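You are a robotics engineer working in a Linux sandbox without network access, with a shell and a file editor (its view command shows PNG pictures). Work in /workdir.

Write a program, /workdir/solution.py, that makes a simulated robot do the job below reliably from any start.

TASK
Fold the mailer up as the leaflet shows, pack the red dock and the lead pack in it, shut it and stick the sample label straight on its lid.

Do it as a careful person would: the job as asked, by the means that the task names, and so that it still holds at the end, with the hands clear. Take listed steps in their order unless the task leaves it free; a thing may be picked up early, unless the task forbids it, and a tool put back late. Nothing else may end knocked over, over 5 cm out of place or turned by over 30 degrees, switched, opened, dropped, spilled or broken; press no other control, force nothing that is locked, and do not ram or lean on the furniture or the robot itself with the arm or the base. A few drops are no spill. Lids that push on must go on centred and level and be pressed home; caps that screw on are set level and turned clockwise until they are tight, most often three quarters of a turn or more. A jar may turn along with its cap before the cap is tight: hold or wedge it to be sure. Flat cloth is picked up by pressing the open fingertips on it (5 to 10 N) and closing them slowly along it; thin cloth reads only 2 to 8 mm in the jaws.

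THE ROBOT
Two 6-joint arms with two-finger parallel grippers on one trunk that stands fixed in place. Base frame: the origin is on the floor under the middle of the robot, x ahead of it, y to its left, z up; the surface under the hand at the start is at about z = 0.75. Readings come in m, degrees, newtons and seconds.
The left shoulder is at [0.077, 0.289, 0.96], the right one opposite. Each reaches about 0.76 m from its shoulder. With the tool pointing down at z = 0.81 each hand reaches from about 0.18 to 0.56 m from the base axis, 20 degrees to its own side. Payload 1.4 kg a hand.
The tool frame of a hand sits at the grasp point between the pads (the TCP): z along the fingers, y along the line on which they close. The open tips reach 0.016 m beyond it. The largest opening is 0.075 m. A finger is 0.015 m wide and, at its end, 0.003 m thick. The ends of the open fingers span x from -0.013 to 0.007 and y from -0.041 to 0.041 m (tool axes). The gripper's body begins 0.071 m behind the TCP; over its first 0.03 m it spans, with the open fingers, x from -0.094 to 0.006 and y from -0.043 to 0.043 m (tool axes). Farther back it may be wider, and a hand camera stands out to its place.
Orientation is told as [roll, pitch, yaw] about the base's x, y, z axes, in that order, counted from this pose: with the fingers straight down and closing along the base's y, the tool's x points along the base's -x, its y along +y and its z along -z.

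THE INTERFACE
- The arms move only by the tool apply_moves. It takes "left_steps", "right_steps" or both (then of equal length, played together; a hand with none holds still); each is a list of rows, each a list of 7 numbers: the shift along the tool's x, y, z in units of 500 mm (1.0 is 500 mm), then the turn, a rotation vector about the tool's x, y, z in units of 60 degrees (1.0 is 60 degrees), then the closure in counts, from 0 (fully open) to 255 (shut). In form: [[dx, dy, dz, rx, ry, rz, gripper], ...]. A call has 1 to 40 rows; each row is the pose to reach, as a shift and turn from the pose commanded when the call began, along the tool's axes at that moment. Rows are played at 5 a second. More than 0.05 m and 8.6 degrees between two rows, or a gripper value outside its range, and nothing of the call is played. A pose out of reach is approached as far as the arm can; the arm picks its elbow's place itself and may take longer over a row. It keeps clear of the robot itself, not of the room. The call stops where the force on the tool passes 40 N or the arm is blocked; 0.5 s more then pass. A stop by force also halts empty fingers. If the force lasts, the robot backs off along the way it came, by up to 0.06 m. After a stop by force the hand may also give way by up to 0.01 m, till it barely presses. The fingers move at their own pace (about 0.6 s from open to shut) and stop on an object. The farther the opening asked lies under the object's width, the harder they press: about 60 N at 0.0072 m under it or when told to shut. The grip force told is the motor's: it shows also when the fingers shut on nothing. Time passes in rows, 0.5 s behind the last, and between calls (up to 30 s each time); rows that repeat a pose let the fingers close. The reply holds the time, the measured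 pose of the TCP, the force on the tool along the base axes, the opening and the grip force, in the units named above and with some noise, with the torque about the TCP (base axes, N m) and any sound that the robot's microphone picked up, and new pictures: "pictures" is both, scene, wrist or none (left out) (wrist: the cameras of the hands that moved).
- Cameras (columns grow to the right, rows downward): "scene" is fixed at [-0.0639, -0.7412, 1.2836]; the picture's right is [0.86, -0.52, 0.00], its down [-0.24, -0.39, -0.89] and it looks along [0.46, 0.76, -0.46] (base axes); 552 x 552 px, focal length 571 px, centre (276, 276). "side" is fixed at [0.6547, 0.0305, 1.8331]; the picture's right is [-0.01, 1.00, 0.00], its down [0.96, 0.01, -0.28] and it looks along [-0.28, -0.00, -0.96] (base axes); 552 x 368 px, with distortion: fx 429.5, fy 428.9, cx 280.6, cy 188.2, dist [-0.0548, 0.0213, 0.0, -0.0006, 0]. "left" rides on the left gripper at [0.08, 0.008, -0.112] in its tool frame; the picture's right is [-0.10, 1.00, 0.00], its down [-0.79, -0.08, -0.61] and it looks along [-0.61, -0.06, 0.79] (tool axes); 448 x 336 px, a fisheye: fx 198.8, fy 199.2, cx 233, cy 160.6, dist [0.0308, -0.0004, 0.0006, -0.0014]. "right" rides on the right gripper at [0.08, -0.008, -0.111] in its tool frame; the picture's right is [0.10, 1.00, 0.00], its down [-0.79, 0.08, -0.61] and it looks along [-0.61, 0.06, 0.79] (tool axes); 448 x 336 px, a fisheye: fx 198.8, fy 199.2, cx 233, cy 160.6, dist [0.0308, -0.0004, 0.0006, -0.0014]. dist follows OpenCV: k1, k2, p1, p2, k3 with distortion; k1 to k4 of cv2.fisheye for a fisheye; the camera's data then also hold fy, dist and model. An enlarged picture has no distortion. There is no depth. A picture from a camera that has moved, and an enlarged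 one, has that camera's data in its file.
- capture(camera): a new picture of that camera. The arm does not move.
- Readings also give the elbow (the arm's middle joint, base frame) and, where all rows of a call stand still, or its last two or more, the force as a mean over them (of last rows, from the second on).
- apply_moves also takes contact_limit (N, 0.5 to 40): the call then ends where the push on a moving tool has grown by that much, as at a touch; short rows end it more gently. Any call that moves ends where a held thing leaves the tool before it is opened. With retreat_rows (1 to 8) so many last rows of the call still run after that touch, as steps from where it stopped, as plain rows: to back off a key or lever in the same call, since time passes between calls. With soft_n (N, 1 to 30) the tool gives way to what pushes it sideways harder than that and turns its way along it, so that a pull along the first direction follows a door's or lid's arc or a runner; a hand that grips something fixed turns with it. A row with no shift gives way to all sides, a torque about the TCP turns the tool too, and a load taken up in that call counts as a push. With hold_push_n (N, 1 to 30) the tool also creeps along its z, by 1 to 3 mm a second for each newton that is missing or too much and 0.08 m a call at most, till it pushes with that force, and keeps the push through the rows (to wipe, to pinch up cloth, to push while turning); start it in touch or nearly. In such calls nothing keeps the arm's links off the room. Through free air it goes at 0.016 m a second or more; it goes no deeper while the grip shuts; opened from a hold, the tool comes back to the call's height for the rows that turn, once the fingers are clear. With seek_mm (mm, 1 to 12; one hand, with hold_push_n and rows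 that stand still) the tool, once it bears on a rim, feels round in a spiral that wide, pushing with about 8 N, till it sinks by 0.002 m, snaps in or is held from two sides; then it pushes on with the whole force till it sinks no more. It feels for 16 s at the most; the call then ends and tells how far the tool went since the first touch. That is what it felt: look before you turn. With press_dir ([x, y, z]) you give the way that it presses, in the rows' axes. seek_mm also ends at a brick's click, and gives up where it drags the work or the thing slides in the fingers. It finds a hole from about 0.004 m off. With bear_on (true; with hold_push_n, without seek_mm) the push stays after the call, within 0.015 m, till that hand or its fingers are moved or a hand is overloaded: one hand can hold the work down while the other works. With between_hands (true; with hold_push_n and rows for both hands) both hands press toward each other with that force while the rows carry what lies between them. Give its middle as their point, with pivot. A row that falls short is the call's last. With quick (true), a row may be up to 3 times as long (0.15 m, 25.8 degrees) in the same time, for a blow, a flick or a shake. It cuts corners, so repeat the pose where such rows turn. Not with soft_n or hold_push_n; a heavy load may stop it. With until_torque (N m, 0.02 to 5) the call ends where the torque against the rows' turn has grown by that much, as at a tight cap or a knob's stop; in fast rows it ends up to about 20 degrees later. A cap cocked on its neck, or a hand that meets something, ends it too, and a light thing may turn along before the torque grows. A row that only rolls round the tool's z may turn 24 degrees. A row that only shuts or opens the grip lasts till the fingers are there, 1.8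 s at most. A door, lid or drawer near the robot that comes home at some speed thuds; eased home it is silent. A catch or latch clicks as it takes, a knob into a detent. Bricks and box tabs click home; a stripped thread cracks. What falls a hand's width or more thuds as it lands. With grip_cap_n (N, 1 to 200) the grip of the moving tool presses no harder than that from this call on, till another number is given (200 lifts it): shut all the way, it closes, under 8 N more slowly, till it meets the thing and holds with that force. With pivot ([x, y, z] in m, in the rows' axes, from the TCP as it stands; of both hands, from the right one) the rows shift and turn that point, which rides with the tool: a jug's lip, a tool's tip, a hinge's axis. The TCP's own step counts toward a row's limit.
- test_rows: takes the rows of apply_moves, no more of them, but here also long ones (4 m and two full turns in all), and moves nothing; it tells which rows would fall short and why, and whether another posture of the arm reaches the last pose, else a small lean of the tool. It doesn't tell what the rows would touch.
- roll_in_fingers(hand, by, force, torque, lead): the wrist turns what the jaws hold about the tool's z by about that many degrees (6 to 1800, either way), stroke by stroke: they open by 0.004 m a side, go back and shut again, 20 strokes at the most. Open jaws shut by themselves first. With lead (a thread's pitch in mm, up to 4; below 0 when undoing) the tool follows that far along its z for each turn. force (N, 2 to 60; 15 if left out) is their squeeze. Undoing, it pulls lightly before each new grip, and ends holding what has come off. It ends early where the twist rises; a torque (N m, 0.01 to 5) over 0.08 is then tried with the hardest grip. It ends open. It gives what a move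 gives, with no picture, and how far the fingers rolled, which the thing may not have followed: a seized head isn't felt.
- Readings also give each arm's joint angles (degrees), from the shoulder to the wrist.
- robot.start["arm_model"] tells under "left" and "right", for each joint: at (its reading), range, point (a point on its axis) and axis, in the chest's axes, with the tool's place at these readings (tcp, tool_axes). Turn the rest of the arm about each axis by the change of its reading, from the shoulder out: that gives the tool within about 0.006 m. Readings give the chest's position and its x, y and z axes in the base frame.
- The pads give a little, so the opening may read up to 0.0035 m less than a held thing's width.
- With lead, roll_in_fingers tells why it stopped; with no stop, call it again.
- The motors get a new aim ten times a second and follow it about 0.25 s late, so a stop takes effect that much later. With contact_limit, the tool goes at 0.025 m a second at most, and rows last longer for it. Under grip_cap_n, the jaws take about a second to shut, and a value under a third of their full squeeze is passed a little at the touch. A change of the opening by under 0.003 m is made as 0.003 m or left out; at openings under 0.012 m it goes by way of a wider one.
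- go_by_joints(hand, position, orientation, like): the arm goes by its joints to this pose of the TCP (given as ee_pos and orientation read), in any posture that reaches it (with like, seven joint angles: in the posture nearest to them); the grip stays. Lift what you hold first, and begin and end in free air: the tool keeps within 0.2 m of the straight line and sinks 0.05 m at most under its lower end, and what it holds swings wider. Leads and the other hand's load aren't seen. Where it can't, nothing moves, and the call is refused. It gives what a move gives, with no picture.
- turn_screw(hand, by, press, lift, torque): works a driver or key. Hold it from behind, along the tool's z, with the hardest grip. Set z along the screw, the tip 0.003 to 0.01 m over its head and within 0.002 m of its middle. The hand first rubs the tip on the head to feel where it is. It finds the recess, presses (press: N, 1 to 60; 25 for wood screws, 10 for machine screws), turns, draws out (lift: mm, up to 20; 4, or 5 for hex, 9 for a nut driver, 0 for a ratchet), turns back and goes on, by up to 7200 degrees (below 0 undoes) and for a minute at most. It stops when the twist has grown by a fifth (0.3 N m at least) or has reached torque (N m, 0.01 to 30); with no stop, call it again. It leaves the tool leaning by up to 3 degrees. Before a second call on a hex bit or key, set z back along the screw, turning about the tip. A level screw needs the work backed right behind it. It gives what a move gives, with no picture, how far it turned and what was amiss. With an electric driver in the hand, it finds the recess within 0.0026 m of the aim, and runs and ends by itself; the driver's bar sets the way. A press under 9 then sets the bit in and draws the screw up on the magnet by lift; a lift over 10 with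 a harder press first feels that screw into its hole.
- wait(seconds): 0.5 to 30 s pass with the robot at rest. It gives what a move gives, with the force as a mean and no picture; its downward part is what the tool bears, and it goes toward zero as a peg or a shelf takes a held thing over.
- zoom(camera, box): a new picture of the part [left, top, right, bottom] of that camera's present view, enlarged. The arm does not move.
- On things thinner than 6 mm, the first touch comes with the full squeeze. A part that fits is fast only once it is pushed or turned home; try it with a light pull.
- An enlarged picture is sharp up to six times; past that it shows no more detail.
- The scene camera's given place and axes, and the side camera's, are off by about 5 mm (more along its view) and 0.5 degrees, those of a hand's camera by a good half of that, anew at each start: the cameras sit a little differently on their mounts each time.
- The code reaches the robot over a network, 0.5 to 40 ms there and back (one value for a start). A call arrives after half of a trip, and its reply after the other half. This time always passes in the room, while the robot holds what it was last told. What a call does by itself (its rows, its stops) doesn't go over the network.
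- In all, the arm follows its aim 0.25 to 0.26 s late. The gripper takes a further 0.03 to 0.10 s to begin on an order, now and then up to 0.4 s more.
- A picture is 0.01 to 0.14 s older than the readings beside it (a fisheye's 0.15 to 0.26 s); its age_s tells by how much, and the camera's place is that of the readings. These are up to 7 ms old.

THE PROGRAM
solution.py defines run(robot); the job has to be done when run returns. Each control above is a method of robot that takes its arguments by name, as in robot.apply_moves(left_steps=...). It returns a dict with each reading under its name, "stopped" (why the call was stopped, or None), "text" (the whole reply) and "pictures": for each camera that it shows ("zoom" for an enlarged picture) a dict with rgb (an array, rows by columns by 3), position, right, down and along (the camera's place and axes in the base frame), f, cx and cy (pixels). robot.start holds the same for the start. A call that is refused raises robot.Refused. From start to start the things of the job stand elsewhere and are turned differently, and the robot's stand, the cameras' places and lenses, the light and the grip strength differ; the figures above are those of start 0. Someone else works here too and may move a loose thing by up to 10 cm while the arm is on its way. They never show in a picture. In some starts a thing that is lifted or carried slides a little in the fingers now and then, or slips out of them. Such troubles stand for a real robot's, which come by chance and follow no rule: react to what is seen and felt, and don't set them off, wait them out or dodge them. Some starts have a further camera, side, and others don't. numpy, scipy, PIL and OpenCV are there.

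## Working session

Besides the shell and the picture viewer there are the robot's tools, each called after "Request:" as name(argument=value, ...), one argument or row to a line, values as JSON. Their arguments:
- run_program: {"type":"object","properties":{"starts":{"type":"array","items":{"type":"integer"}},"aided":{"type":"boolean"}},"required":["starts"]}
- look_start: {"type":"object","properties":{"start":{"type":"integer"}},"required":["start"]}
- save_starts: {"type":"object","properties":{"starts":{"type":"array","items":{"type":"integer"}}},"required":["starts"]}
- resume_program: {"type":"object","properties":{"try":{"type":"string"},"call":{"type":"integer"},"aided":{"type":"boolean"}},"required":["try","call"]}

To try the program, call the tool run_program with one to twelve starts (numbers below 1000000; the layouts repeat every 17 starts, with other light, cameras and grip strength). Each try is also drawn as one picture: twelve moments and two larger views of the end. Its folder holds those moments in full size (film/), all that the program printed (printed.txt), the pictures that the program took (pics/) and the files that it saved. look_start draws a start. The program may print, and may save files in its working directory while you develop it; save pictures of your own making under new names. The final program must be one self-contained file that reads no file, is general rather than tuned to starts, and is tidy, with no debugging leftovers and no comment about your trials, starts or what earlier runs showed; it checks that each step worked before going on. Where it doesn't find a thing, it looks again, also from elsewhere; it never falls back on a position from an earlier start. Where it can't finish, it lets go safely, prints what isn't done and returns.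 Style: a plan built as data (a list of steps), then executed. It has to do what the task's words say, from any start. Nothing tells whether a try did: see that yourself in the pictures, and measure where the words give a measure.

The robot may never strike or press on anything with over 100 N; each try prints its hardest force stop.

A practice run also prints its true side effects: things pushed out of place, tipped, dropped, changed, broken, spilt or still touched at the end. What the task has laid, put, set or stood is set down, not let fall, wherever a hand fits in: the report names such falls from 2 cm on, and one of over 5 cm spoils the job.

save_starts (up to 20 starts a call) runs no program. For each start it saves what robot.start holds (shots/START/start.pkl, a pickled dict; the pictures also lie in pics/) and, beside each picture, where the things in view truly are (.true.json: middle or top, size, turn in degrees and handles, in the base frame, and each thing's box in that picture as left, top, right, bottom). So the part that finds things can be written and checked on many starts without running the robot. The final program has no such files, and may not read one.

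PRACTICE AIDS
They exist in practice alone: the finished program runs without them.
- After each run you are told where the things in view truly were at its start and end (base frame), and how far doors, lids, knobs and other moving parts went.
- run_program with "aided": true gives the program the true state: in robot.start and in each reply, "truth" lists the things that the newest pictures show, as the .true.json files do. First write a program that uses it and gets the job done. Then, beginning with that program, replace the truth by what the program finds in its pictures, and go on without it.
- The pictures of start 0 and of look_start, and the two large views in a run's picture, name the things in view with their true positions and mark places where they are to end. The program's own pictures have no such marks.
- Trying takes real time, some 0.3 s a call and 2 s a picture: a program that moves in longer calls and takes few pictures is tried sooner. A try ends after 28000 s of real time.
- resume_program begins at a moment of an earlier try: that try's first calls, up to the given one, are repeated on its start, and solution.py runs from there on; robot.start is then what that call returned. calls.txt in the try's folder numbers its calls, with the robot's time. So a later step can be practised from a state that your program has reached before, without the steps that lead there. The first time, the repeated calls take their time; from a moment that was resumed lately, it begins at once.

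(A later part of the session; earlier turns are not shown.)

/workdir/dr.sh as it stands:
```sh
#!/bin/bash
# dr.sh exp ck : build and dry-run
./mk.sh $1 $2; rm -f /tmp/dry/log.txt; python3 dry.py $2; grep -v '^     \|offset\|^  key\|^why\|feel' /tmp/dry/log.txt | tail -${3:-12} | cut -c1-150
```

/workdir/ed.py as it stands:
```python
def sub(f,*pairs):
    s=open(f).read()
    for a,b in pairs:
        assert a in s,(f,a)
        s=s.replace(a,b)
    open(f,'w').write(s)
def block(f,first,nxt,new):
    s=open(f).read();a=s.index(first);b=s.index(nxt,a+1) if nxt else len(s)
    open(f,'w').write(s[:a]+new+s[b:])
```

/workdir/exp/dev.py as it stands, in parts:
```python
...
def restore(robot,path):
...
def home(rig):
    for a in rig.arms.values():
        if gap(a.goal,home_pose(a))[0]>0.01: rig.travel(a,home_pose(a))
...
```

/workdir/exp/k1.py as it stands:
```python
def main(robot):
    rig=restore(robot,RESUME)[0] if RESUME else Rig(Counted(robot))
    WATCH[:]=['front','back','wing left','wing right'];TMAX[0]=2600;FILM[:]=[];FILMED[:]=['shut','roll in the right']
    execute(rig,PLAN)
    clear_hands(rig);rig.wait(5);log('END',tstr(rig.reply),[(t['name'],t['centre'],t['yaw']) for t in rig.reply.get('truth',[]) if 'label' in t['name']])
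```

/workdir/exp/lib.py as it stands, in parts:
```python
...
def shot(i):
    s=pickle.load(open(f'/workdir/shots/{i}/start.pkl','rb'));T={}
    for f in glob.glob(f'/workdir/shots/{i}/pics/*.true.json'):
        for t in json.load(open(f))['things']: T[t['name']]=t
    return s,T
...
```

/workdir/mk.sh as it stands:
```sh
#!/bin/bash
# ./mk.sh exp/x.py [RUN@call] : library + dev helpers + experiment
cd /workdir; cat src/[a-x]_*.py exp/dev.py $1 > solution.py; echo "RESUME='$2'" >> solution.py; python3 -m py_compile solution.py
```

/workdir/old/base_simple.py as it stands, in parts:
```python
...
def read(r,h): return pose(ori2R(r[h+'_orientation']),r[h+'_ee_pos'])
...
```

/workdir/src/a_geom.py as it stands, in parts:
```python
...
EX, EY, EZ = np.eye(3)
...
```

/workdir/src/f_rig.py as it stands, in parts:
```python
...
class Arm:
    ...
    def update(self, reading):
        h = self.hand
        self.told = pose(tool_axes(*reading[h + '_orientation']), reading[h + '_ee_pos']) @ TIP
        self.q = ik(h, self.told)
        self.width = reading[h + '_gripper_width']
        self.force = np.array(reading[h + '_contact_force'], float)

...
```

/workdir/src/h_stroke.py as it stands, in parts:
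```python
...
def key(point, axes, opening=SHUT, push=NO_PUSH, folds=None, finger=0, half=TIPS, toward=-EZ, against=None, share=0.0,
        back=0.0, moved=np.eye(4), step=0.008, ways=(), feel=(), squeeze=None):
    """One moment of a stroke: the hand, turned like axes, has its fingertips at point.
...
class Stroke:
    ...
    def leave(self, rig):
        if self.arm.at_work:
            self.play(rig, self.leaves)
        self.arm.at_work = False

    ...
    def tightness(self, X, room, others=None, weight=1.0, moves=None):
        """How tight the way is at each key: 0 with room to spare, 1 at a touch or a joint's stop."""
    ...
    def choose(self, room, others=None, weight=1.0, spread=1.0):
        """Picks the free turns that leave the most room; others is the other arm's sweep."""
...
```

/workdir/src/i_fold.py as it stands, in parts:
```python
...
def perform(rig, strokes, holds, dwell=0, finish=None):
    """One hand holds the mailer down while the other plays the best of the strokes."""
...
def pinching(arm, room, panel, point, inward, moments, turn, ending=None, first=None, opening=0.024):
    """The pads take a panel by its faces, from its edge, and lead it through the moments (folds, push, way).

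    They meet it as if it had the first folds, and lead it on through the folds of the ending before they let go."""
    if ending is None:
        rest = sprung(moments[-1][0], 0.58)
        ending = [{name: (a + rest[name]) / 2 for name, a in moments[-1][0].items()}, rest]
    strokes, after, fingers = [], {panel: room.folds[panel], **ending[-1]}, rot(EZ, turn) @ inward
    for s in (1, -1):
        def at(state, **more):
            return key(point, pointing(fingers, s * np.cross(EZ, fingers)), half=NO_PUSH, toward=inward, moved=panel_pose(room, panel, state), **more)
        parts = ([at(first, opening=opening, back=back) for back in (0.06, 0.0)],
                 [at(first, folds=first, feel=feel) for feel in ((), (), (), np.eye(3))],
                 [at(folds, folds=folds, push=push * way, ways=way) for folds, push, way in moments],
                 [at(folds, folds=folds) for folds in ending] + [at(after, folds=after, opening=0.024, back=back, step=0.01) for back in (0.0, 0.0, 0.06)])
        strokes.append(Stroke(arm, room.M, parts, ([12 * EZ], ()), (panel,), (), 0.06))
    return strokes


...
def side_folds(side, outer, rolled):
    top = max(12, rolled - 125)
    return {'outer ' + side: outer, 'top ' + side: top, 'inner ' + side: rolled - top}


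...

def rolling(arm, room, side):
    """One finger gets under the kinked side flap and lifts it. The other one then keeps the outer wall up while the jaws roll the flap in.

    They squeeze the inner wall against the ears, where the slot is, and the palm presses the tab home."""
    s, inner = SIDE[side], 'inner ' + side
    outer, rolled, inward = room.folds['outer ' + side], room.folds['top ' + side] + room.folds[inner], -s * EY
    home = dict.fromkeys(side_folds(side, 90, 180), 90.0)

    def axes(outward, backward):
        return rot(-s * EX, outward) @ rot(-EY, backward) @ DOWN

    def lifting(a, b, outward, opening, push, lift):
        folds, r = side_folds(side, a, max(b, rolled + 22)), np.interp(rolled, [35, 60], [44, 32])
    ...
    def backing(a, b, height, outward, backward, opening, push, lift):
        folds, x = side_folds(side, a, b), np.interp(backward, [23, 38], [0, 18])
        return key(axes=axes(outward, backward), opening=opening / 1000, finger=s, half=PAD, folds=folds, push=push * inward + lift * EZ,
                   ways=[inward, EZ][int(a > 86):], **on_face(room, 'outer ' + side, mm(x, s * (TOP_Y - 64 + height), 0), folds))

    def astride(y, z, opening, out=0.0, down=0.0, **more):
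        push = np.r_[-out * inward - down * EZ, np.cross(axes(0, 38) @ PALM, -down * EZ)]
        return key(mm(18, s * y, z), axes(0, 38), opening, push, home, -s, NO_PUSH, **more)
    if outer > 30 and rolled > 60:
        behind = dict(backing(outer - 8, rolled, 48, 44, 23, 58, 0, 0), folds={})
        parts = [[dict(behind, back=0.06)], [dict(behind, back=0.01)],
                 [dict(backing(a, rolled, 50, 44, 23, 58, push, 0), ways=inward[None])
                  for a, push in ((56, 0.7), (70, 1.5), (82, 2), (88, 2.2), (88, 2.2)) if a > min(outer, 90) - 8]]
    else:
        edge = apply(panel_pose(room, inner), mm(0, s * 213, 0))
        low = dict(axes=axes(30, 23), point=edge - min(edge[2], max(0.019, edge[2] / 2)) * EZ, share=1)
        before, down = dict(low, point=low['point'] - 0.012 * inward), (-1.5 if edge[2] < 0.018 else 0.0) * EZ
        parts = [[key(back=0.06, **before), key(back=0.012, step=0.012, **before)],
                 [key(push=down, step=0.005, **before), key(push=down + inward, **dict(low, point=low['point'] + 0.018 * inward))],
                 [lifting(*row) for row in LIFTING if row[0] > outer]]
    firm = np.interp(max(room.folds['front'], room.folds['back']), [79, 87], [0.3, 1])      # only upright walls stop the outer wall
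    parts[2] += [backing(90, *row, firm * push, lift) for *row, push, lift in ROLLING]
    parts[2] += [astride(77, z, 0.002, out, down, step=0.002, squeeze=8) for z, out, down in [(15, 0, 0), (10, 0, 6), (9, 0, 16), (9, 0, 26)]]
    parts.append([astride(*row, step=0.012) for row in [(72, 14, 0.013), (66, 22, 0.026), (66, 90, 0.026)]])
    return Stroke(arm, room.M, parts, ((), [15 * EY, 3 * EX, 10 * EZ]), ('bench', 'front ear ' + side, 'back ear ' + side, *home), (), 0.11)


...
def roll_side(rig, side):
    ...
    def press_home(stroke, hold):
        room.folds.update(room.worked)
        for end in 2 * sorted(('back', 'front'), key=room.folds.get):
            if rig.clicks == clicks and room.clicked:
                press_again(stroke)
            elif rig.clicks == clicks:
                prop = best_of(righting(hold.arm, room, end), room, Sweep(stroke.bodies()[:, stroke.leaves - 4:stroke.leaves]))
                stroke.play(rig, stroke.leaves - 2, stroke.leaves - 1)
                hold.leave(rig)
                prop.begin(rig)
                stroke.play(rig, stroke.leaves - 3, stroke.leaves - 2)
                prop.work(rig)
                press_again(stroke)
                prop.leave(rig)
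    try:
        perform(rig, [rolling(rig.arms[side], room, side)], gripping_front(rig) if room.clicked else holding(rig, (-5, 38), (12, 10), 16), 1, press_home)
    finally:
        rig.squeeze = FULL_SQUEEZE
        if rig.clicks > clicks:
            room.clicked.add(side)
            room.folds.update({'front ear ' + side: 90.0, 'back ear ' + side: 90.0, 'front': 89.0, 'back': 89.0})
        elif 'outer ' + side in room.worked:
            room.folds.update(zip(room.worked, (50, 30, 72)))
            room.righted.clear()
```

View /workdir/v/a.png

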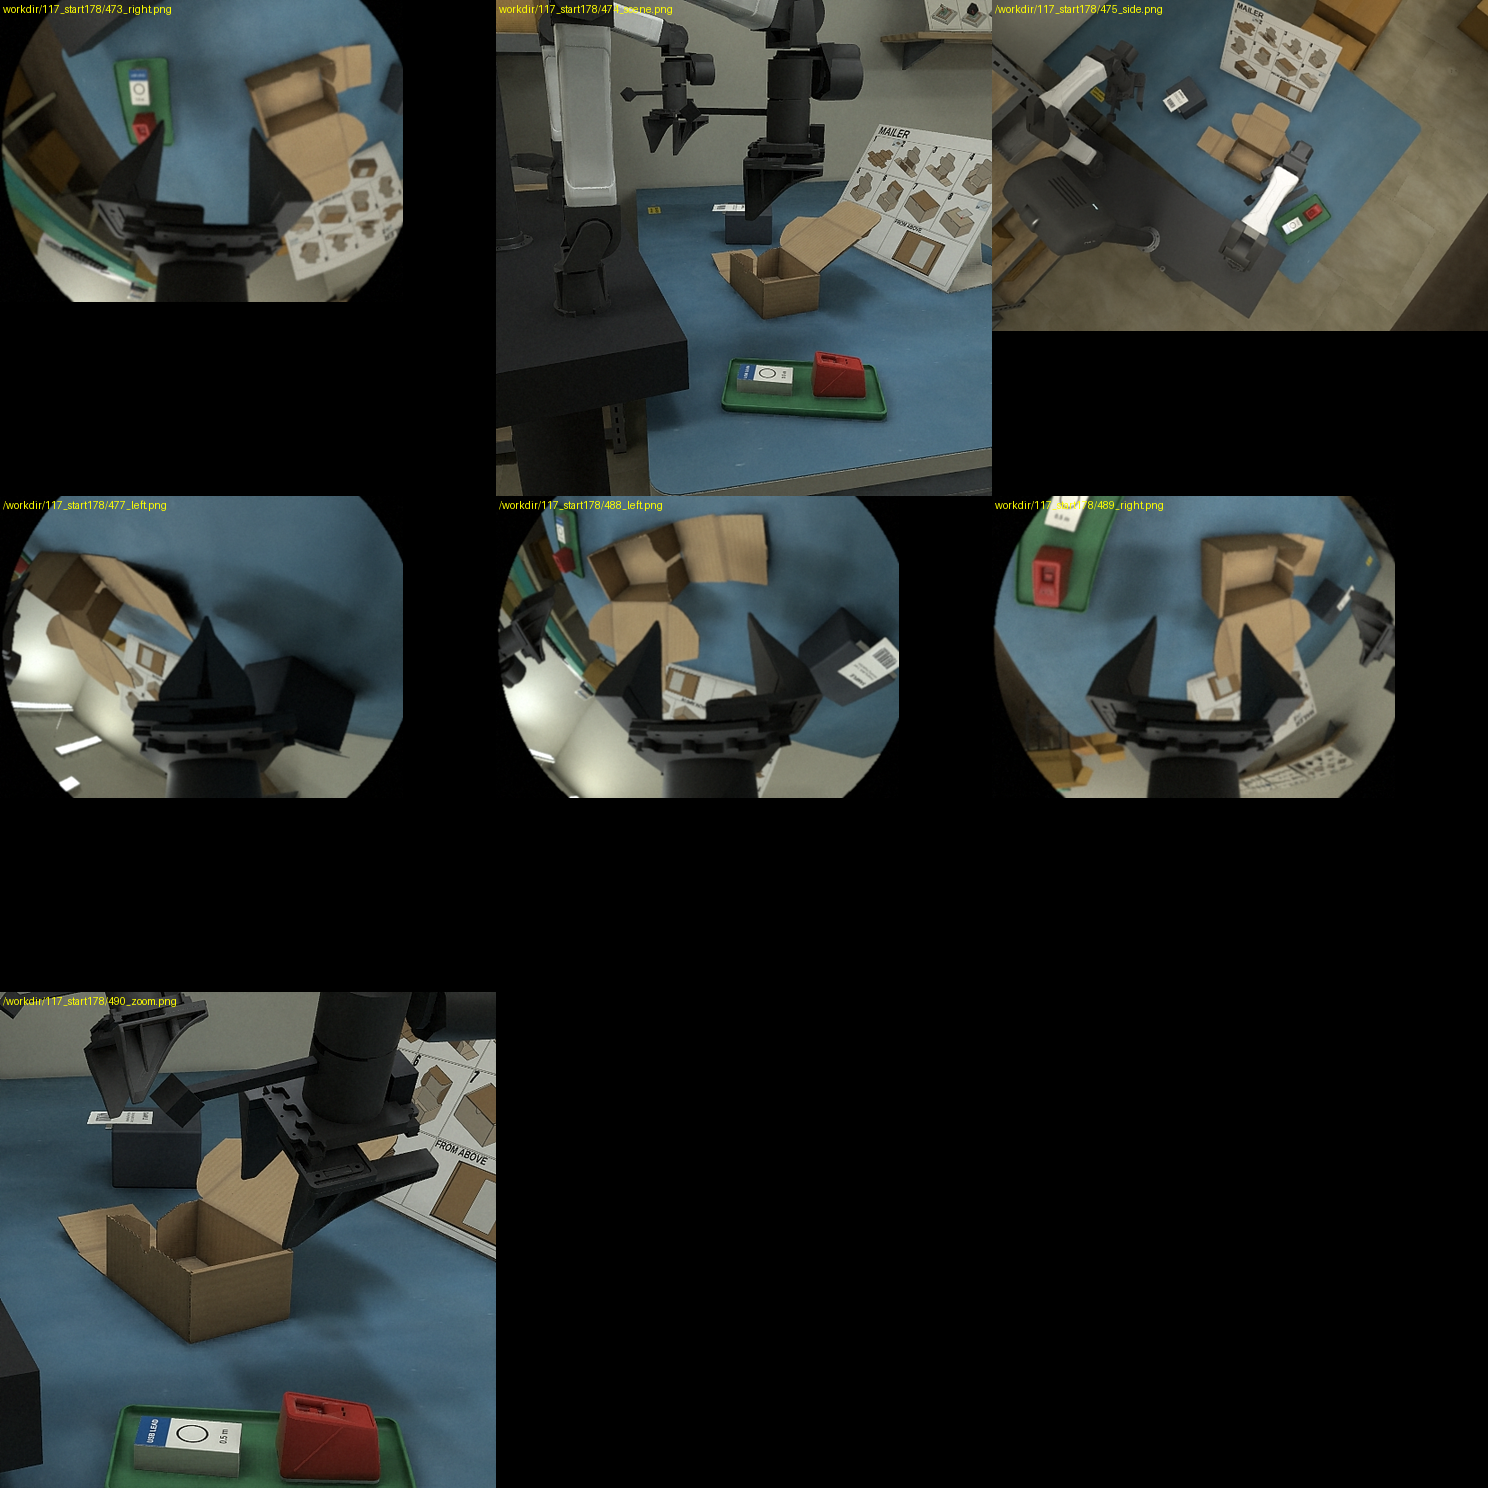

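```bash
cd /workdir && cat > /tmp/e1.py <<'E'
from ed import *
sub('src/i_fold.py',
("""                 [key(push=down, step=0.005, **before), key(push=down + inward,""","""                 [key(push=down, step=0.002, **before)] * 2 + [key(push=down + inward,"""),
("""    They meet it as if it had the first folds, and lead it on through the folds of the ending before they let go.\"\"\"""",
"""    They meet it as if it had the first folds, and lead it on through the folds of the ending before they let go.
    At the tuck the hand's camera sees the card only edge-on, so nothing is asked of its picture.\"\"\""""),
("""([12 * EZ], ()), (panel,), (), 0.06))""","""([12 * EZ], ()), (panel,), (), 0.06, 0.12 * (panel != 'tuck')))"""),
("""    if outer > 30 and rolled > 60:
""","""    if BEHIND[0]:
"""))
E
PYTHONPATH=. python3 /tmp/e1.py; cat > /tmp/t3.py <<'E'
exec(open('/workdir/exp/lib.py').read())
class R: start=shot(3)[0];Refused=Exception
rig,_=restore(R,'117_start187@367');room=rig.room;BEHIND=[0]
for outer in (15,25,35,45,55,65,75):
    row=[]
    for rolled in (20,35,50,58,70,90):
        room.folds.update({'outer right':outer,'top right':4,'inner right':rolled-4});t=[]
        for BEHIND[0] in (0,1):
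            st=rolling(rig.right,room,'right').choose(room);T=st.tightness(st.x[None],room)[:,0];t.append('%.1f@%d'%(T.max(),T.argmax()))
        row.append('/'.join(t).ljust(14))
    print(outer,*row)
E
python3 /tmp/t3.py
```

```text
15 0.0@0/2.5@0    0.0@0/0.0@1    0.0@0/0.0@1    0.0@0/0.0@1    0.0@0/0.0@1    0.0@0/2.6@0   
25 0.0@0/0.2@0    0.0@0/0.0@0    0.0@0/0.0@0    0.0@0/0.0@0    0.0@0/0.7@0    0.4@1/0.0@0   
35 0.0@0/0.0@0    0.0@0/0.0@0    0.0@0/0.0@0    0.0@0/0.4@0    0.0@0/2.3@0    1.3@1/0.0@0   
45 0.0@0/0.0@0    0.0@0/0.0@0    0.0@0/1.5@0    0.0@0/1.7@0    2.0@1/0.0@0    1.7@1/0.0@0   
55 0.0@0/0.0@0    0.0@0/0.3@0    0.0@1/0.0@0    2.1@1/0.0@0    2.0@1/0.0@0    1.4@1/0.0@0   
65 0.0@0/0.0@0    0.0@0/0.0@0    1.6@1/0.0@0    2.1@1/0.0@0    1.6@1/0.0@0    1.4@1/0.0@0   
75 0.0@0/0.0@0    2.2@1/0.0@0    1.6@1/0.0@0    1.6@1/0.0@0    1.3@1/0.0@0    1.5@1/0.0@0   
```

```bash
cd /workdir && cat > /tmp/e1.py <<'E'
from ed import *
sub('src/i_fold.py',
("""def rolling(arm, room, side):""","""def rolling(arm, room, side, standing):"""),
("""    They squeeze the inner wall against the ears, where the slot is, and the palm presses the tab home.\"\"\"""",
"""    They squeeze the inner wall against the ears, where the slot is, and the palm presses the tab home.
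    A flap that is standing already is taken from behind.\"\"\""""),
("""    if BEHIND[0]:
""","""    if standing:
"""),
("""        perform(rig, [rolling(rig.arms[side], room, side)], gripping_front""","""        perform(rig, strokes, gripping_front"""),
("""                prop.leave(rig)
    try:""","""                prop.leave(rig)
    slope = sum(room.folds[name] for name in side_folds(side, 0, 0)) * (room.folds['outer ' + side] > 24)
    strokes = [rolling(rig.arms[side], room, side, standing) for standing in {slope > 100, slope > 116}]
    try:"""))
E
PYTHONPATH=. python3 /tmp/e1.py; grep -n "def standing\|standing" src/*.py | cut -c1-140; cat src/k_pack.py src/l_label.py
```

```text
src/i_fold.py:234:    """The shut fingers, turned like axes(angle), push a standing panel at spot(angle) round its crease, to the peak angle
src/i_fold.py:259:    """The ear is pushed low down and with the very tips, which leaves its wall standing."""
src/i_fold.py:311:    """The part of a key that puts a standing panel between the pads, leaning in its plane."""
src/i_fold.py:455:def rolling(arm, room, side, standing):
src/i_fold.py:459:    A flap that is standing already is taken from behind."""
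src/i_fold.py:480:    if standing:
src/i_fold.py:540:    strokes = [rolling(rig.arms[side], room, side, standing) for standing in {slope > 100, slope > 116}]
src/j_lid.py:58:def standing(arm, room, peak=36):
src/j_lid.py:65:    perform(rig, [standing(arm, rig.room) for arm in rig.arms.values()], steadying(rig), dwell=4)


# ---------------------------------------------------------------- packing
# Where the fingertips take a thing, its width there, the force of the grip, and its seat in the mailer.
Load = namedtuple('Load', 'spot width force seat')
LOADS = {'pack': Load(mm(-10, 0, 10), 0.036, 14, mm(3, -24, 0)), 'dock': Load(mm(-11, 0, 25), 0.04, 25, mm(3, 26, 0))}
PACKING_LEAN = 26


def taking(arm, T, name, lean):
    load = LOADS[name]

    def at(height, slack, **more):
        return key(load.spot + height * EZ, rot(-EY, lean) @ DOWN, load.width + slack, half=NO_PUSH, **more)
    parts = ([at(0.075, 0.024)], [at(0.04, 0.024, step=0.012), at(0, 0.024)], [], [at(0.02, -0.01), at(0.085, -0.01, step=0.014)])
    return Stroke(arm, T, parts, ([6 * EX], ()), (name, 'tray', 'bench'), reach=0.045)


def take(rig, name):
    """The hand looks at the thing from right above it, and takes it across its short side, leaning as it must in the mailer if it can."""
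    room, load, T = rig.room, LOADS[name], located(rig, name)
    room.things.pop(name, None)
    for lean in (PACKING_LEAN, 12, 38, -2, 50, -16):
        if (stroke := best_of([taking(arm, T @ flat_pose(0, 0, turn, 0), name, lean) for arm in rig.arms.values() for turn in (0, 180)], room)).tight < 0.8:
            break
    else:
        forget(room, name)
        raise NoRoom('no hand gets at the ' + name)
    arm = stroke.arm
    log('   plan', arm.hand, lean, round(stroke.tight, 2), stroke.x.round(1))  # DEV
    rig.clear_way(rig.other(arm), stroke.bodies())
    stroke.come(rig)
    stroke.frame = found_again(room, close_up(rig, arm, apply(T, load.spot * EZ)), name, stroke.frame)
    stroke.meet(rig)
    rig.settle(arm, 0.0025, 1)
    rig.grip(arm, load.width - 0.01, load.force)
    arm.load, arm.load_line = (name, lean), apply(inv(arm.goal) @ stroke.frame, [mm(x, 0, 0) + load.spot * EZ for x in (-20, 0, 20)])
    forget(room, name)
    stroke.leave(rig)
    check_load(rig, arm)


def check_load(rig, arm):
    rig.flush()
    name = arm.load[0]
    log('   load', round(arm.width * 1e3, 1), rig.reply[arm.hand + '_gripper_force'])  # DEV
    if arm.width < arm.opening + 0.002:
        arm.load = None
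        rig.grip(arm, OPEN)
        raise Trouble('the %s is not in the hand' % name)


def carrier(rig, name):
    return next((arm for arm in rig.arms.values() if arm.load and arm.load[0] == name), None)


def putting(arm, T, name, lean):
    """The thing comes in from the side, is set down and let go."""
    load = LOADS[name]

    def at(height, slack=-0.01, aside=0, **more):
        return key(load.spot + [0, aside, height], rot(-EY, lean) @ DOWN, load.width + slack, half=NO_PUSH, **more)
    parts = ([at(0.088, aside=0.12 * arm.s * (lean == PACKING_LEAN)), at(0.085, step=0.02)], [at(0.012, step=0.012)], [at(-0.004, step=0.004)],
             [at(-0.002, 0.009), at(-0.002, 0.009), at(0.085, 0.009, step=0.014)])
    return Stroke(arm, T, parts, ([1 * EX], ()), ('bench',), sure=0.5)


def packing(arm, room, name):
    return putting(arm, room.M @ shift(LOADS[name].seat), name, PACKING_LEAN)


def putting_aside(arm, room):
    """Puts the load on a free place of the bench that the hand reaches at ease, turned away from its shoulder."""
    yaw, reach = (v.ravel() for v in np.meshgrid(np.arange(-60, 61, 5), np.arange(0.3, 0.46, 0.03)))
    T = flat_pose(*CHAIN[arm.hand][0][0, :2], yaw) @ shift(reach[:, None] * EX)
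    slabs = np.array([BODY['trunk'], *room.things.values(), block(room.M @ shift(0.05 * EX), 0.24, 0.2, 0, 0.1)])
    free = np.minimum(room.free_bench(T[:, :3, 3]), slab_distances(slabs, T[:, :3, 3]).min(0))
    bare = copy.copy(room)
    bare.M = None
    tight = np.max([stroke.tightness(np.zeros((len(T), 1)), bare, moves=T).max(0)
                    for stroke in (putting(arm, np.eye(4), *arm.load), taking(arm, np.eye(4), arm.load[0], PACKING_LEAN))], 0)
    return putting(arm, T[(np.minimum(free, 0.075) - abs(yaw) / 6000 - 0.03 * tight ** 4).argmax()], *arm.load)


def set_down(rig, stroke, into_mailer=False):
    arm, name = stroke.arm, stroke.arm.load[0]
    log('   plan', arm.hand, round(stroke.tight, 2), stroke.x.round(1))  # DEV
    rig.clear_way(rig.other(arm), stroke.bodies())
    stroke.come(rig)
    check_load(rig, arm)
    if into_mailer:
        stroke.sight(rig)
    stroke.meet(rig)
    if not stroke.work(rig):
        raise Trouble('the %s does not go down' % name)
    arm.load = None
    stroke.leave(rig)
    note_thing(rig.room, name, stroke.frame)
    rig.grip(arm, OPEN)


def pack(rig, name):
    """A thing that had to be taken with another lean is first set down where it can be taken anew."""
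    if not carrier(rig, name):
        take(rig, name)
    room, arm = rig.room, carrier(rig, name)
    if arm.load[1] != PACKING_LEAN:
        return set_down(rig, putting_aside(arm, room).choose(room))
    stroke = packing(arm, room, name).choose(room)
    if stroke.tight < 0.9 or not make_room(rig, [stroke], stroke.tight):
        set_down(rig, stroke, True)


def look_inside(rig):
    """Notes what lies in its place in the mailer, clear of the wings and the tuck."""
    look(rig)
    room, clues = rig.room, look_down(rig, rig.room.M, 0.02)
    for name in LOADS:
        if not carrier(rig, name) and (T := find_thing(clues, name)) is not None and gap(T, room.M)[0] < 0.15:
            log('   inside', name, ((inv(room.M) @ T)[:2, 3] * 1e3).round(1), yaw_of(inv(room.M) @ T).round(1))  # DEV
            note_thing(room, name, T)
            room.packed.discard(name)
            if (abs(apply(inv(room.M) @ T, SHAPES[name]) - mm(11, 0, 0))[:, :2] < mm(50, 63)).all():
                room.packed.add(name)
                forget(room, name)


def look_at_lid(rig):
    """The open box's rim can pass for a shut lid, but not while the dock is to be seen."""
    room = rig.room
    look(rig)
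    if room.folds['lid'] > 80 and find_thing(look_down(rig, room.M, 0.02), 'dock') is not None:
        room.folds['lid'], room.worked = 0.0, dict(SHUT_LID)
        look(rig)


# ---------------------------------------------------------------- the label
LABEL, LABEL_SEAT, ON_FEEDER = tier(80, 60, 0)[[0, 1, 3, 2]], shift(mm(0, -20, 65.2)), shift(mm(0, 0, 75))
# A grasp of the label's end: the camera's side, how the fingers are turned on the label, and how steep they come at it, from 0 to 1.
Grasp = namedtuple('Grasp', 'camera turn steep')
LABEL_GRASPS = [[Grasp(camera, turn, steep) for steep in (0, 0.57, 1)] for camera in (1, -1) for turn in (0, 15, -15, 30, -30)]


def sharpened(view, outline):
    """Points round a light patch, each moved across its outline to where the light falls off most steeply."""
    n, steps = np.linspace(0, len(outline) - 1, 80).astype(int), np.linspace(-4, 4, 17)
    outward = unit((np.roll(outline, -4, 0) - np.roll(outline, 4, 0))[n, ::-1] * [-1, 1] + 1e-6)
    light = view.colours(outline[n, None] + steps[:, None] * outward[:, None]).sum(-1)
    fall = np.maximum(-np.gradient(light, axis=1), 1) ** 2
    return outline[n] + (fall @ steps / fall.sum(1))[:, None] * outward


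def fit_label(clues, T, spread):
    """The label's pose near T, from its outline in the pictures, or None. spread tells how far it may be shifted (mm) and turned."""
    def placed(x):
        return T @ pose(rv(np.radians((x * spread)[3:])), (x * spread)[:3] / 1000)

    def misfit(x, view, rays):
        corners = apply(placed(x), LABEL) - view.T[:3, 3]
        sides, middle = unit(np.cross(corners, np.roll(corners, -1, 0))), corners.mean(0)
        return 1000 * norm(T[:3, 3] - view.T[:3, 3]) * (rays @ sides.T * -np.sign(sides @ middle)).max(1)

    def fit(seen):
        x = np.zeros(6)
        for loss in ('soft_l1', 'cauchy'):
            x = least_squares(lambda x: np.concatenate([0.3 * x] + [misfit(x, *s) for s in seen]), x, loss=loss, f_scale=0.5, max_nfev=15).x
        return x
    seen = []
    for c in clues:
        expected, found = c.view.project(apply(T, LABEL)), [(0.55, None)]
        area = cv2.contourArea(np.float32(expected)) + 1
        for outline in outlines(c, sheets):
            if 0.6 < cv2.contourArea(outline) / area < 1.5 and norm(outline.mean(0) - expected.mean(0)) ** 2 < area:
                sight = c.view, c.view.rays(sharpened(c.view, outline)) @ c.view.T[:3, :3].T
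                found.append((np.exp(-misfit(fit([sight]), *sight) ** 2).mean(), sight))
        log('   label fits', np.round(sorted(f[0] for f in found), 2))  # DEV
        seen += filter(None, [max(found, key=lambda f: f[0])[1]])
    if seen: log('   label', (fit(seen) * spread).round(1))  # DEV
    return placed(fit(seen)) if seen else None


def label_key(grasp, slope, x, z, opening=SHUT, **more):
    """The lower fingertip at x and z from the middle of the label's near end."""
    axes = rot(EY, slope) @ rot(EZ, grasp.turn) @ pointing(EX, grasp.camera * EY)
    return key(mm(x - 40, 0, z), axes, opening, finger=-np.sign(axes[2, 1]), half=NO_PUSH, **more)


def peeling(arm, T, grasp):
    """The lower finger gets under the label's free end and lifts it, the jaws shut, and the hand peels it off."""
    steep, slope = grasp.steep, 42 + 28 * grasp.steep
    wide = max(0.034, 0.019 / np.cos(np.radians(slope)) - 0.004)

    def at(*place, **more):
        return label_key(grasp, slope, *place, folds=SHUT_LID, **more)
    lifting = [at(steep * x, z + steep * higher, opening, back=-0.012, step=0.003)
               for x, z, higher, opening in ((1, 0, 2, wide - 0.004), (2, 3, 4, wide - 0.009), (3.5, 6, 4.5, 0.02))]
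    parts = ([at(-6, -3, wide, back=0.038)], [at(-6, 4 * steep - 3, wide, back=-0.012), lifting[0]],
             lifting[1:] + [at(11, 3 + steep, 0.008, step=0.003), at(13, 6, step=0.002), at(13, 6)],
             [at(13 + 0.3 * h, 6 + h, step=0.004) for h in (12, 25, 40, 55, 85, 92)])
    return Stroke(arm, T, parts, ([2.5 * EY], ()), ('label', 'feeder'), reach=0.05)


def laying(arm, room, grasp):
    """The label's far end meets the lid first, and the hand swings down about it. A steep grasp has more of it in the jaws."""
    def at(angle, *opening, **more):
        x, _, z = rot(EY, angle) @ (-66.5 * EX)
        return label_key(grasp, 54, 78 + x, z, *opening, folds=SHUT_LID, **more)
    parts = ([at(62, moved=shift(0.025 * EZ))], [], [at(angle, step=0.004) for angle in (62, 48, 34, 20, 6)],
             [at(6, 0.012, moved=shift(mm(x, 0, z)), step=0.004) for x, z in ((0, 0), (0, 0), (-18, 1), (-34, 24), (-38, 38))])
    return Stroke(arm, room.M @ LABEL_SEAT @ shift(mm(5 * grasp.steep, 2 * grasp.camera - 2, 0)), parts, ([8 * EY], ()), ('lid',), sure=0.33)


def label_ways(rig):
    """For each grasp: what it costs to peel the label with it, the way to do so, the way to lay it, and the grasp."""
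    room, T = rig.room, located(rig, 'label') @ ON_FEEDER
    arm, ways = nearest_arm(rig, T), []
    for grasps in LABEL_GRASPS:
        peels = {grasp: peeling(arm, T, grasp).choose(room) for grasp in grasps}
        costs = {grasp: peel.cost + max(grasp.turn / 55, -grasp.turn / 90) ** 2 + (0.4 * grasp.steep) ** 2 for grasp, peel in peels.items()}
        grasp = min(costs, key=costs.get)
        ways.append((costs[grasp], peels[grasp], laying(arm, room, grasp).choose(room), grasp))
    return ways


def peel_label(rig):
    """The hand looks at the label from close by before it takes it."""
    room, (_, stroke, lay, grasp) = rig.room, min(label_ways(rig), key=lambda way: way[0] + way[2].cost)
    arm = stroke.arm
    if max(stroke.tight, lay.tight) > 0.9:
        forget(room, 'label')
        raise NoRoom('no hand gets the label onto the lid')
    log('   plan', arm.hand, tuple(grasp), round(stroke.tight, 2), stroke.x.round(1))  # DEV
    rig.clear_way(rig.other(arm), stroke.bodies())
    stroke.come(rig)
    clues = close_up(rig, arm, stroke.frame[:3, 3])
    stroke.frame = fit_label(clues, found_again(room, clues, 'label', room.places['label']) @ ON_FEEDER, (6, 6, 5, 1, 1, 5))
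    if stroke.frame is None:
        raise Trouble('the label cannot be made out')
    stroke.meet(rig)
    rig.settle(arm, 0.002, 2)
    forget(room, 'label')
    for _ in range(3):
        stroke.work(rig)
        if arm.width < 0.004:
            arm.load, arm.load_line = ('label', grasp), None
            return stroke.leave(rig)
        stroke.frame = stroke.frame @ shift(0.004 * EZ)
    raise Trouble('the jaws do not shut on the label')


def pinning(arm, room):
    """Ways to pin the label on the lid, while the fingers that laid it pull free of its glue."""
    spot, strokes = apply(LABEL_SEAT, mm(16, 0, 0)), []
    for lean, swing in ((0.8, 0), (0.8, 70), (0.8, -70), (0.3, 0)):
        def at(height, **more):
            return key(spot + height * EZ, at_ease(arm, room.M, spot, lean) @ rot(EZ, swing), folds=SHUT_LID, **more)
        parts = ([at(0.03, back=0.05), at(0.01)], [at(0, push=-1.5 * EZ, step=0.0016), at(0, push=-9 * EZ)], [], [at(0.01, step=0.004), at(0.03, back=0.05)])
        strokes.append(Stroke(arm, room.M, parts, (0.7 * ANY_WAY, ()), NAMES, [mm(7, 0, 0), mm(0, 8, 0)]))
    return strokes


def stick_label(rig):
    room = rig.room
    if not carrier(rig, 'label'):
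        peel_label(rig)
    arm = carrier(rig, 'label')
    stroke = laying(arm, room, arm.load[1]).choose(room)
    hold = best_of(pinning(rig.other(arm), room), room, Sweep(stroke.bodies()[:, stroke.leaves:]))
    log('   plan', arm.hand, round(stroke.tight, 2), stroke.x.round(1), round(hold.tight, 2), hold.x.round(1))  # DEV
    rig.clear_way(hold.arm, stroke.bodies())
    stroke.begin(rig)
    stroke.work(rig)
    arm.load = None
    with contextlib.suppress(Trouble):
        hold.begin(rig)
        rig.flush()
    snap(rig)  # DEV
    stroke.leave(rig)
    rig.flush()
    snap(rig)  # DEV
    hold.leave(rig)


def return_label(rig, arm):
    stroke = laying(arm, rig.room, arm.load[1])
    stroke.frame, stroke.touching = rig.room.places['feeder'] @ ON_FEEDER, ('feeder',)
    stroke.choose(rig.room).come(rig)
    stroke.work(rig)
    arm.load = None
    stroke.leave(rig)


def dabbing(arm, room):
    """The fingertips press the label down spot by spot, from its far end on."""
    axes, spots = at_ease(arm, room.M, np.zeros(3)), [apply(room.label, mm(x, y, 0)) for x in (30, 10, -10, -30) for y in (0, 20, -20)]
    dabs = [key(spot + height * EZ, axes, push=-push * EZ, step=step)
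            for spot in spots for height, push, step in ((0.009, 0, 0.01), (0, 1.5, 0.0016), (0, 4, 1), (0, 7, 1), (0, 7, 1), (0.009, 0, 0.004))]
    parts = [key(spots[0] + height * EZ, axes) for height in (0.06, 0.03)], dabs, [], [key(spots[-1] + 0.06 * EZ, axes, step=0.015)]
    return Stroke(arm, room.M, parts, (0.4 * ANY_WAY, ()), ('lid', 'tuck', 'front', 'back', 'wing left', 'wing right'), sure=0.33)


def press_label(rig):
    perform_alone(rig, [dabbing(arm, rig.room) for arm in rig.arms.values()])
    rig.flush()
    rig.room.pressed = True


def look_at_label(rig):
    room = rig.room
    look(rig)
    T = fit_label(look_down(rig, room.M, 0.065), room.M @ LABEL_SEAT, (15, 15, 2, 1, 3, 15))
    room.label = None if T is None else flat_pose(*(inv(room.M) @ T)[:2, 3], yaw_of(inv(room.M) @ T), LABEL_SEAT[2, 3])


def to_pack(rig):
    first, second = (packing(nearest_arm(rig, located(rig, name)), rig.room, name).choose(rig.room) for name in LOADS)
    return [first], [[second]]


def to_finish(rig):
    ways, later = label_ways(rig), copy.copy(rig.room)
    later.folds = {**later.folds, 'lid': 7}
    lays = [lay for cost, _, lay, _ in ways if cost < min(way[0] for way in ways) + 0.25]
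    return lays, [[shutting(arm, later, arm.s * EY) for arm in rig.arms.values()], pinning(rig.other(lays[0].arm), later)[::3]]


def place_mailer(rig, purpose):
    """While its front wall is still a handle, the mailer goes where it leaves room round the things and for the strokes of that purpose."""
    (strokes, also), room = purpose(rig), copy.copy(rig.room)
    room.things = {**room.things, **{name: block(T, 0.15, 0.11, -0.05, 0.15) for name, T in room.places.items() if name != 'tray'}}
    M, lowest, staying = best_place(room, strokes, min(stroke.tight for stroke in strokes), also, 2.2)
    if lowest < staying - 2.5:
        carry(rig, M)
    else:
        room.placed.add(purpose.__name__)
```

```bash
cd /workdir && cat > /tmp/e1.py <<'E'
from ed import *
sub('src/i_fold.py',
("""def rolling(arm, room, side, standing):""","""def rolling(arm, room, side, half_up):"""),
("""    A flap that is standing already is taken""","""    A flap that is half up already is taken"""),
("""    if standing:
""","""    if half_up:
"""),
("""side, standing) for standing in""","""side, half_up) for half_up in"""))
E
PYTHONPATH=. python3 /tmp/e1.py; cat exp/dw.py; time ./dr.sh exp/k1.py 117_start187@367 14
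```

```text
def main(robot):
    rig=restore(robot,RESUME)[0]
    execute(rig,[s for s in PLAN if s.stage in('walls',)])
dry ok, t=407 
   plan right 0 0.38 [ 2.  -1.4 -0.   2.  -0.3  0.7] 0.0 [0. 0. 0.]
== @557 t286 q0.00/0 back=89 BEL=90 BER=90 front=89 FEL=90 FER=90 IL=90 IR=90 lid=21 OL=90 OR=90 TL=90 TR=90 tuck=66 WL=92 WR=92 M 377 36 -4
## shut the lid
   plan left 0.01 [0.5 0. ]
== @575 t311 q0.00/0 back=89 BEL=90 BER=90 front=89 FEL=90 FER=90 IL=90 IR=90 lid=90 OL=90 OR=90 TL=90 TR=90 tuck=88 WL=92 WR=92 M 377 36 -4
## stick the label on
   plan left (1, 0, 0) 0.0 [0.]
   close [0. 0.] -0.0
   plan left 0.0 [0.] 0.02 [0.7 0.7 0.5 0.5 0.1]
== @596 t354 q0.00/0 back=89 BEL=90 BER=90 front=89 FEL=90 FER=90 IL=90 IR=90 lid=90 OL=90 OR=90 TL=90 TR=90 tuck=88 WL=92 WR=92 M 377 36 -4
## press the label down
   plan left 0.0 [0. 0. 0.]
== @607 t401 q0.00/0 back=89 BEL=90 BER=90 front=89 FEL=90 FER=90 IL=90 IR=90 lid=90 OL=90 OR=90 TL=90 TR=90 tuck=88 WL=92 WR=92 M 377 36 -4
END  M=None []
real	0m53.252s
user	0m52.426s
sys	0m0.:00s
```

```bash
cd /workdir && cat src/g_acalib.py; grep -n "capture\|zoom\|pictures" src/*.py | cut -c1-170
```

```text
# ---------------------------------------------------------------- calibration on the flat blank
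TIP_BOX = (170, 105, 296, 199)
TIP_CORNERS = np.array([mm(5.5, -38.8, -0.3), mm(5.5, 38.8, -0.3)])


def fingertips(arm, view):
    """The directions in which the camera sees both open fingertips, dark against card or bench: a list that is empty if it does not."""
    light, camera = view.smooth.max(-1), inv(arm.told) @ view.told
    h, w = light.shape
    dark = (light < 0.5 * np.percentile(light[:h // 3], 60)) & ~is_bench(view.smooth)
    labels = cv2.connectedComponents(cv2.morphologyEx(dark.astype(np.uint8), cv2.MORPH_OPEN, np.ones((3, 3))))[1]
    fingers, tips = np.isin(labels, np.setdiff1d(labels[-5], [0])), []
    for half in (np.arange(w) < w / 2, np.arange(w) >= w / 2):
        v, u = np.nonzero(fingers & half)
        if len(v) < 500:
            return []
        tips.append([u[v < v.min() + 4].mean(), v.min() - 0.5])
    around, rays = view.colours(np.array(tips)[:, None] + [[0, -6], [-7, -4], [7, -4]]), view.rays(tips)
    off = rays - unit(apply(inv(camera), TIP_CORNERS))
    likely = (is_card(around) | is_bench(around)).all() and norm(off).max() < 0.1 and norm(off[0] - off[1]) < 0.05
    return [(arm, camera, rays)] * bool(likely)


def fit_arms(rig, sightings, tips, M):
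    """Fits joint offsets, camera mounts and the blank's pose to what the hands saw of the blank."""
    spread = np.r_[np.radians([1.5, 2, 2, 4, 4, 2]), np.radians([0.5] * 3), [0.005] * 3]

    def unpack(x):
        for k, arm in enumerate(rig.arms.values()):
            y = x[3 + 12 * k:15 + 12 * k] * spread
            arm.offset, arm.mount = y[:6], pose(rv(y[6:9]), y[9:])
        return M @ flat_pose(0.03 * x[0], 0.03 * x[1], 3 * x[2], 0)

    def misfit(x):
        blank, r = unpack(x), [x]
        for arm, q, lean, camera, on_blank, weight in sightings:
            seen, model = blank @ on_blank @ inv(camera) @ inv(arm.mount), arm.true_pose(q, lean)
            r += [weight * (seen - model)[:3, 3] / 0.0013, weight * log_rot(seen[:3, :3].T @ model[:3, :3]) / np.radians(0.25)]
        for arm, camera, rays in tips:
            r.append((unit(apply(inv(arm.mount @ camera), TIP_CORNERS)) - rays).ravel() / 0.001)
        return np.concatenate(r)
    fit = least_squares(misfit, np.zeros(27), loss='soft_l1', f_scale=2, max_nfev=15)
    return unpack(fit.x), misfit(fit.x)


def sighting(arm, view, M, weight=1.0):
    T = camera_from_blank(view, M)
    if T is None:
        return []
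    camera = inv(arm.told) @ view.told
    return [(arm, arm.q.copy(), arm.lean.copy(), camera, inv(M) @ T, weight)]


def home_pose(arm):
    return pose(tool_axes(0, 0, 15 * arm.s), [0.29, 0.28 * arm.s, 0.95])


CALIBRATION_POSES = [(40, 0, 100, 0, 0, 0), (20, 0, 55, 0, 0, 40), (-70, 0, 60, 10, -25, 70), (80, -30, 60, 0, -25, 20),
                     (20, 130, 70, -35, -10, -20), (0, 80, 60, 20, -10, -40)]


def fixed_views(rig):
    """Pictures from the fixed cameras, with the hands out of their way."""
    for arm in rig.arms.values():
        rig.travel(arm, home_pose(arm))
    rig.flush()
    return {camera: rig.view(camera) for camera in rig.robot.start['pictures'] if camera not in SIDE}


def card_moved(before, after):
    was, now = before.smooth, after.smooth
    return (is_card(was) & is_bench(now)).sum() > 120 and (is_bench(was) & is_card(now)).sum() > 120


def calibrate(rig):
    """The hands look at the flat blank from several sides, which tells where it lies and how far the arms' readings are off."""
    before = fixed_views(rig)
    M = find_flat(before.values(), blank_mask(0.005, 0.32), 0, is_card, is_bench)[0]
    sightings, tips = [], []
    for arm in rig.arms.values():
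        s = arm.s
        for k, (x, y, z, roll, pitch, yaw) in enumerate(CALIBRATION_POSES):
            T = rig.free_pose(arm, M @ pose(tool_axes(-s * roll, pitch, -s * yaw), mm(x, s * y, z)))
            if T is None:
                continue
            with contextlib.suppress(Trouble):
                rig.travel(arm, T)
                rig.calm(arm)
                sightings += sighting(arm, rig.hand_view(arm), M)
                if k and not any(seen[0] is arm for seen in tips):
                    tips += fingertips(arm, rig.hand_view(arm, TIP_BOX))
            if k == 0:
                M, _ = fit_arms(rig, sightings, tips, M)
        rig.travel(arm, home_pose(arm))
    rig.fixed = fixed_views(rig)
    if len(sightings) < 4 or any(card_moved(before[camera], view) for camera, view in rig.fixed.items()):
        raise Trouble('the blank was not seen lying still')
    M, r = fit_arms(rig, sightings, tips, M)
    log('cal', len(sightings), len(tips), np.sqrt((r[27:] ** 2).mean()), [(is_card(before[c].smooth) & is_bench(v.smooth)).sum() for c, v in rig.fixed.items()])  # DEV
    if r[27:].std() > 2:
        raise Trouble('the pictures of the blank do not agree')
    rig.room.M, rig.room.folds = M, dict.fromkeys(NAMES[1:], 0.0)
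    for view in rig.fixed.values():
        T = camera_from_blank(view, M, (14, 9, 6, 4, 3))
        log('fixed', T is not None)  # DEV
        view.T = view.T if T is None else T


src/f_rig.py:287:            data = self.call('capture', camera=camera)['pictures'][camera]
src/f_rig.py:289:            data = self.call('zoom', camera=camera, box=list(box))['pictures']['zoom']
src/g_acalib.py:67:    return {camera: rig.view(camera) for camera in rig.robot.start['pictures'] if camera not in SIDE}
src/g_acalib.py:101:        raise Trouble('the pictures of the blank do not agree')
src/g_track.py:118:    """The mailer's rough place: where the pictures show card on it and bench round it."""
src/g_track.py:174:    """The likeliest angles of a panel and of all that hang on it, and how well the pictures support them."""
src/g_track.py:250:    """What the pictures may show of the mailer, with ever less trust in what was expected."""
src/g_track.py:260:    """What the pictures show if the box has tipped backward, till its open lid rests on the bench."""
src/g_zsurvey.py:96:    """Where the pictures show a thing best, or None."""
src/g_zsurvey.py:189:    """Close pictures from above of what stands at T and is so high."""
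src/g_zsurvey.py:220:    """A thing's exact place in close pictures, if that is about where it was expected."""
src/l_label.py:20:    """The label's pose near T, from its outline in the pictures, or None. spread tells how far it may be shifted (mm) and turned."""
```

```bash
cd /workdir && ./mk.sh exp/k1.py && cp -r src old/src_118 && df -h . | tail -1 && du -sh runs
```

```text
/dev/vda        252G   19G   63G  23% /
17G	runs
```

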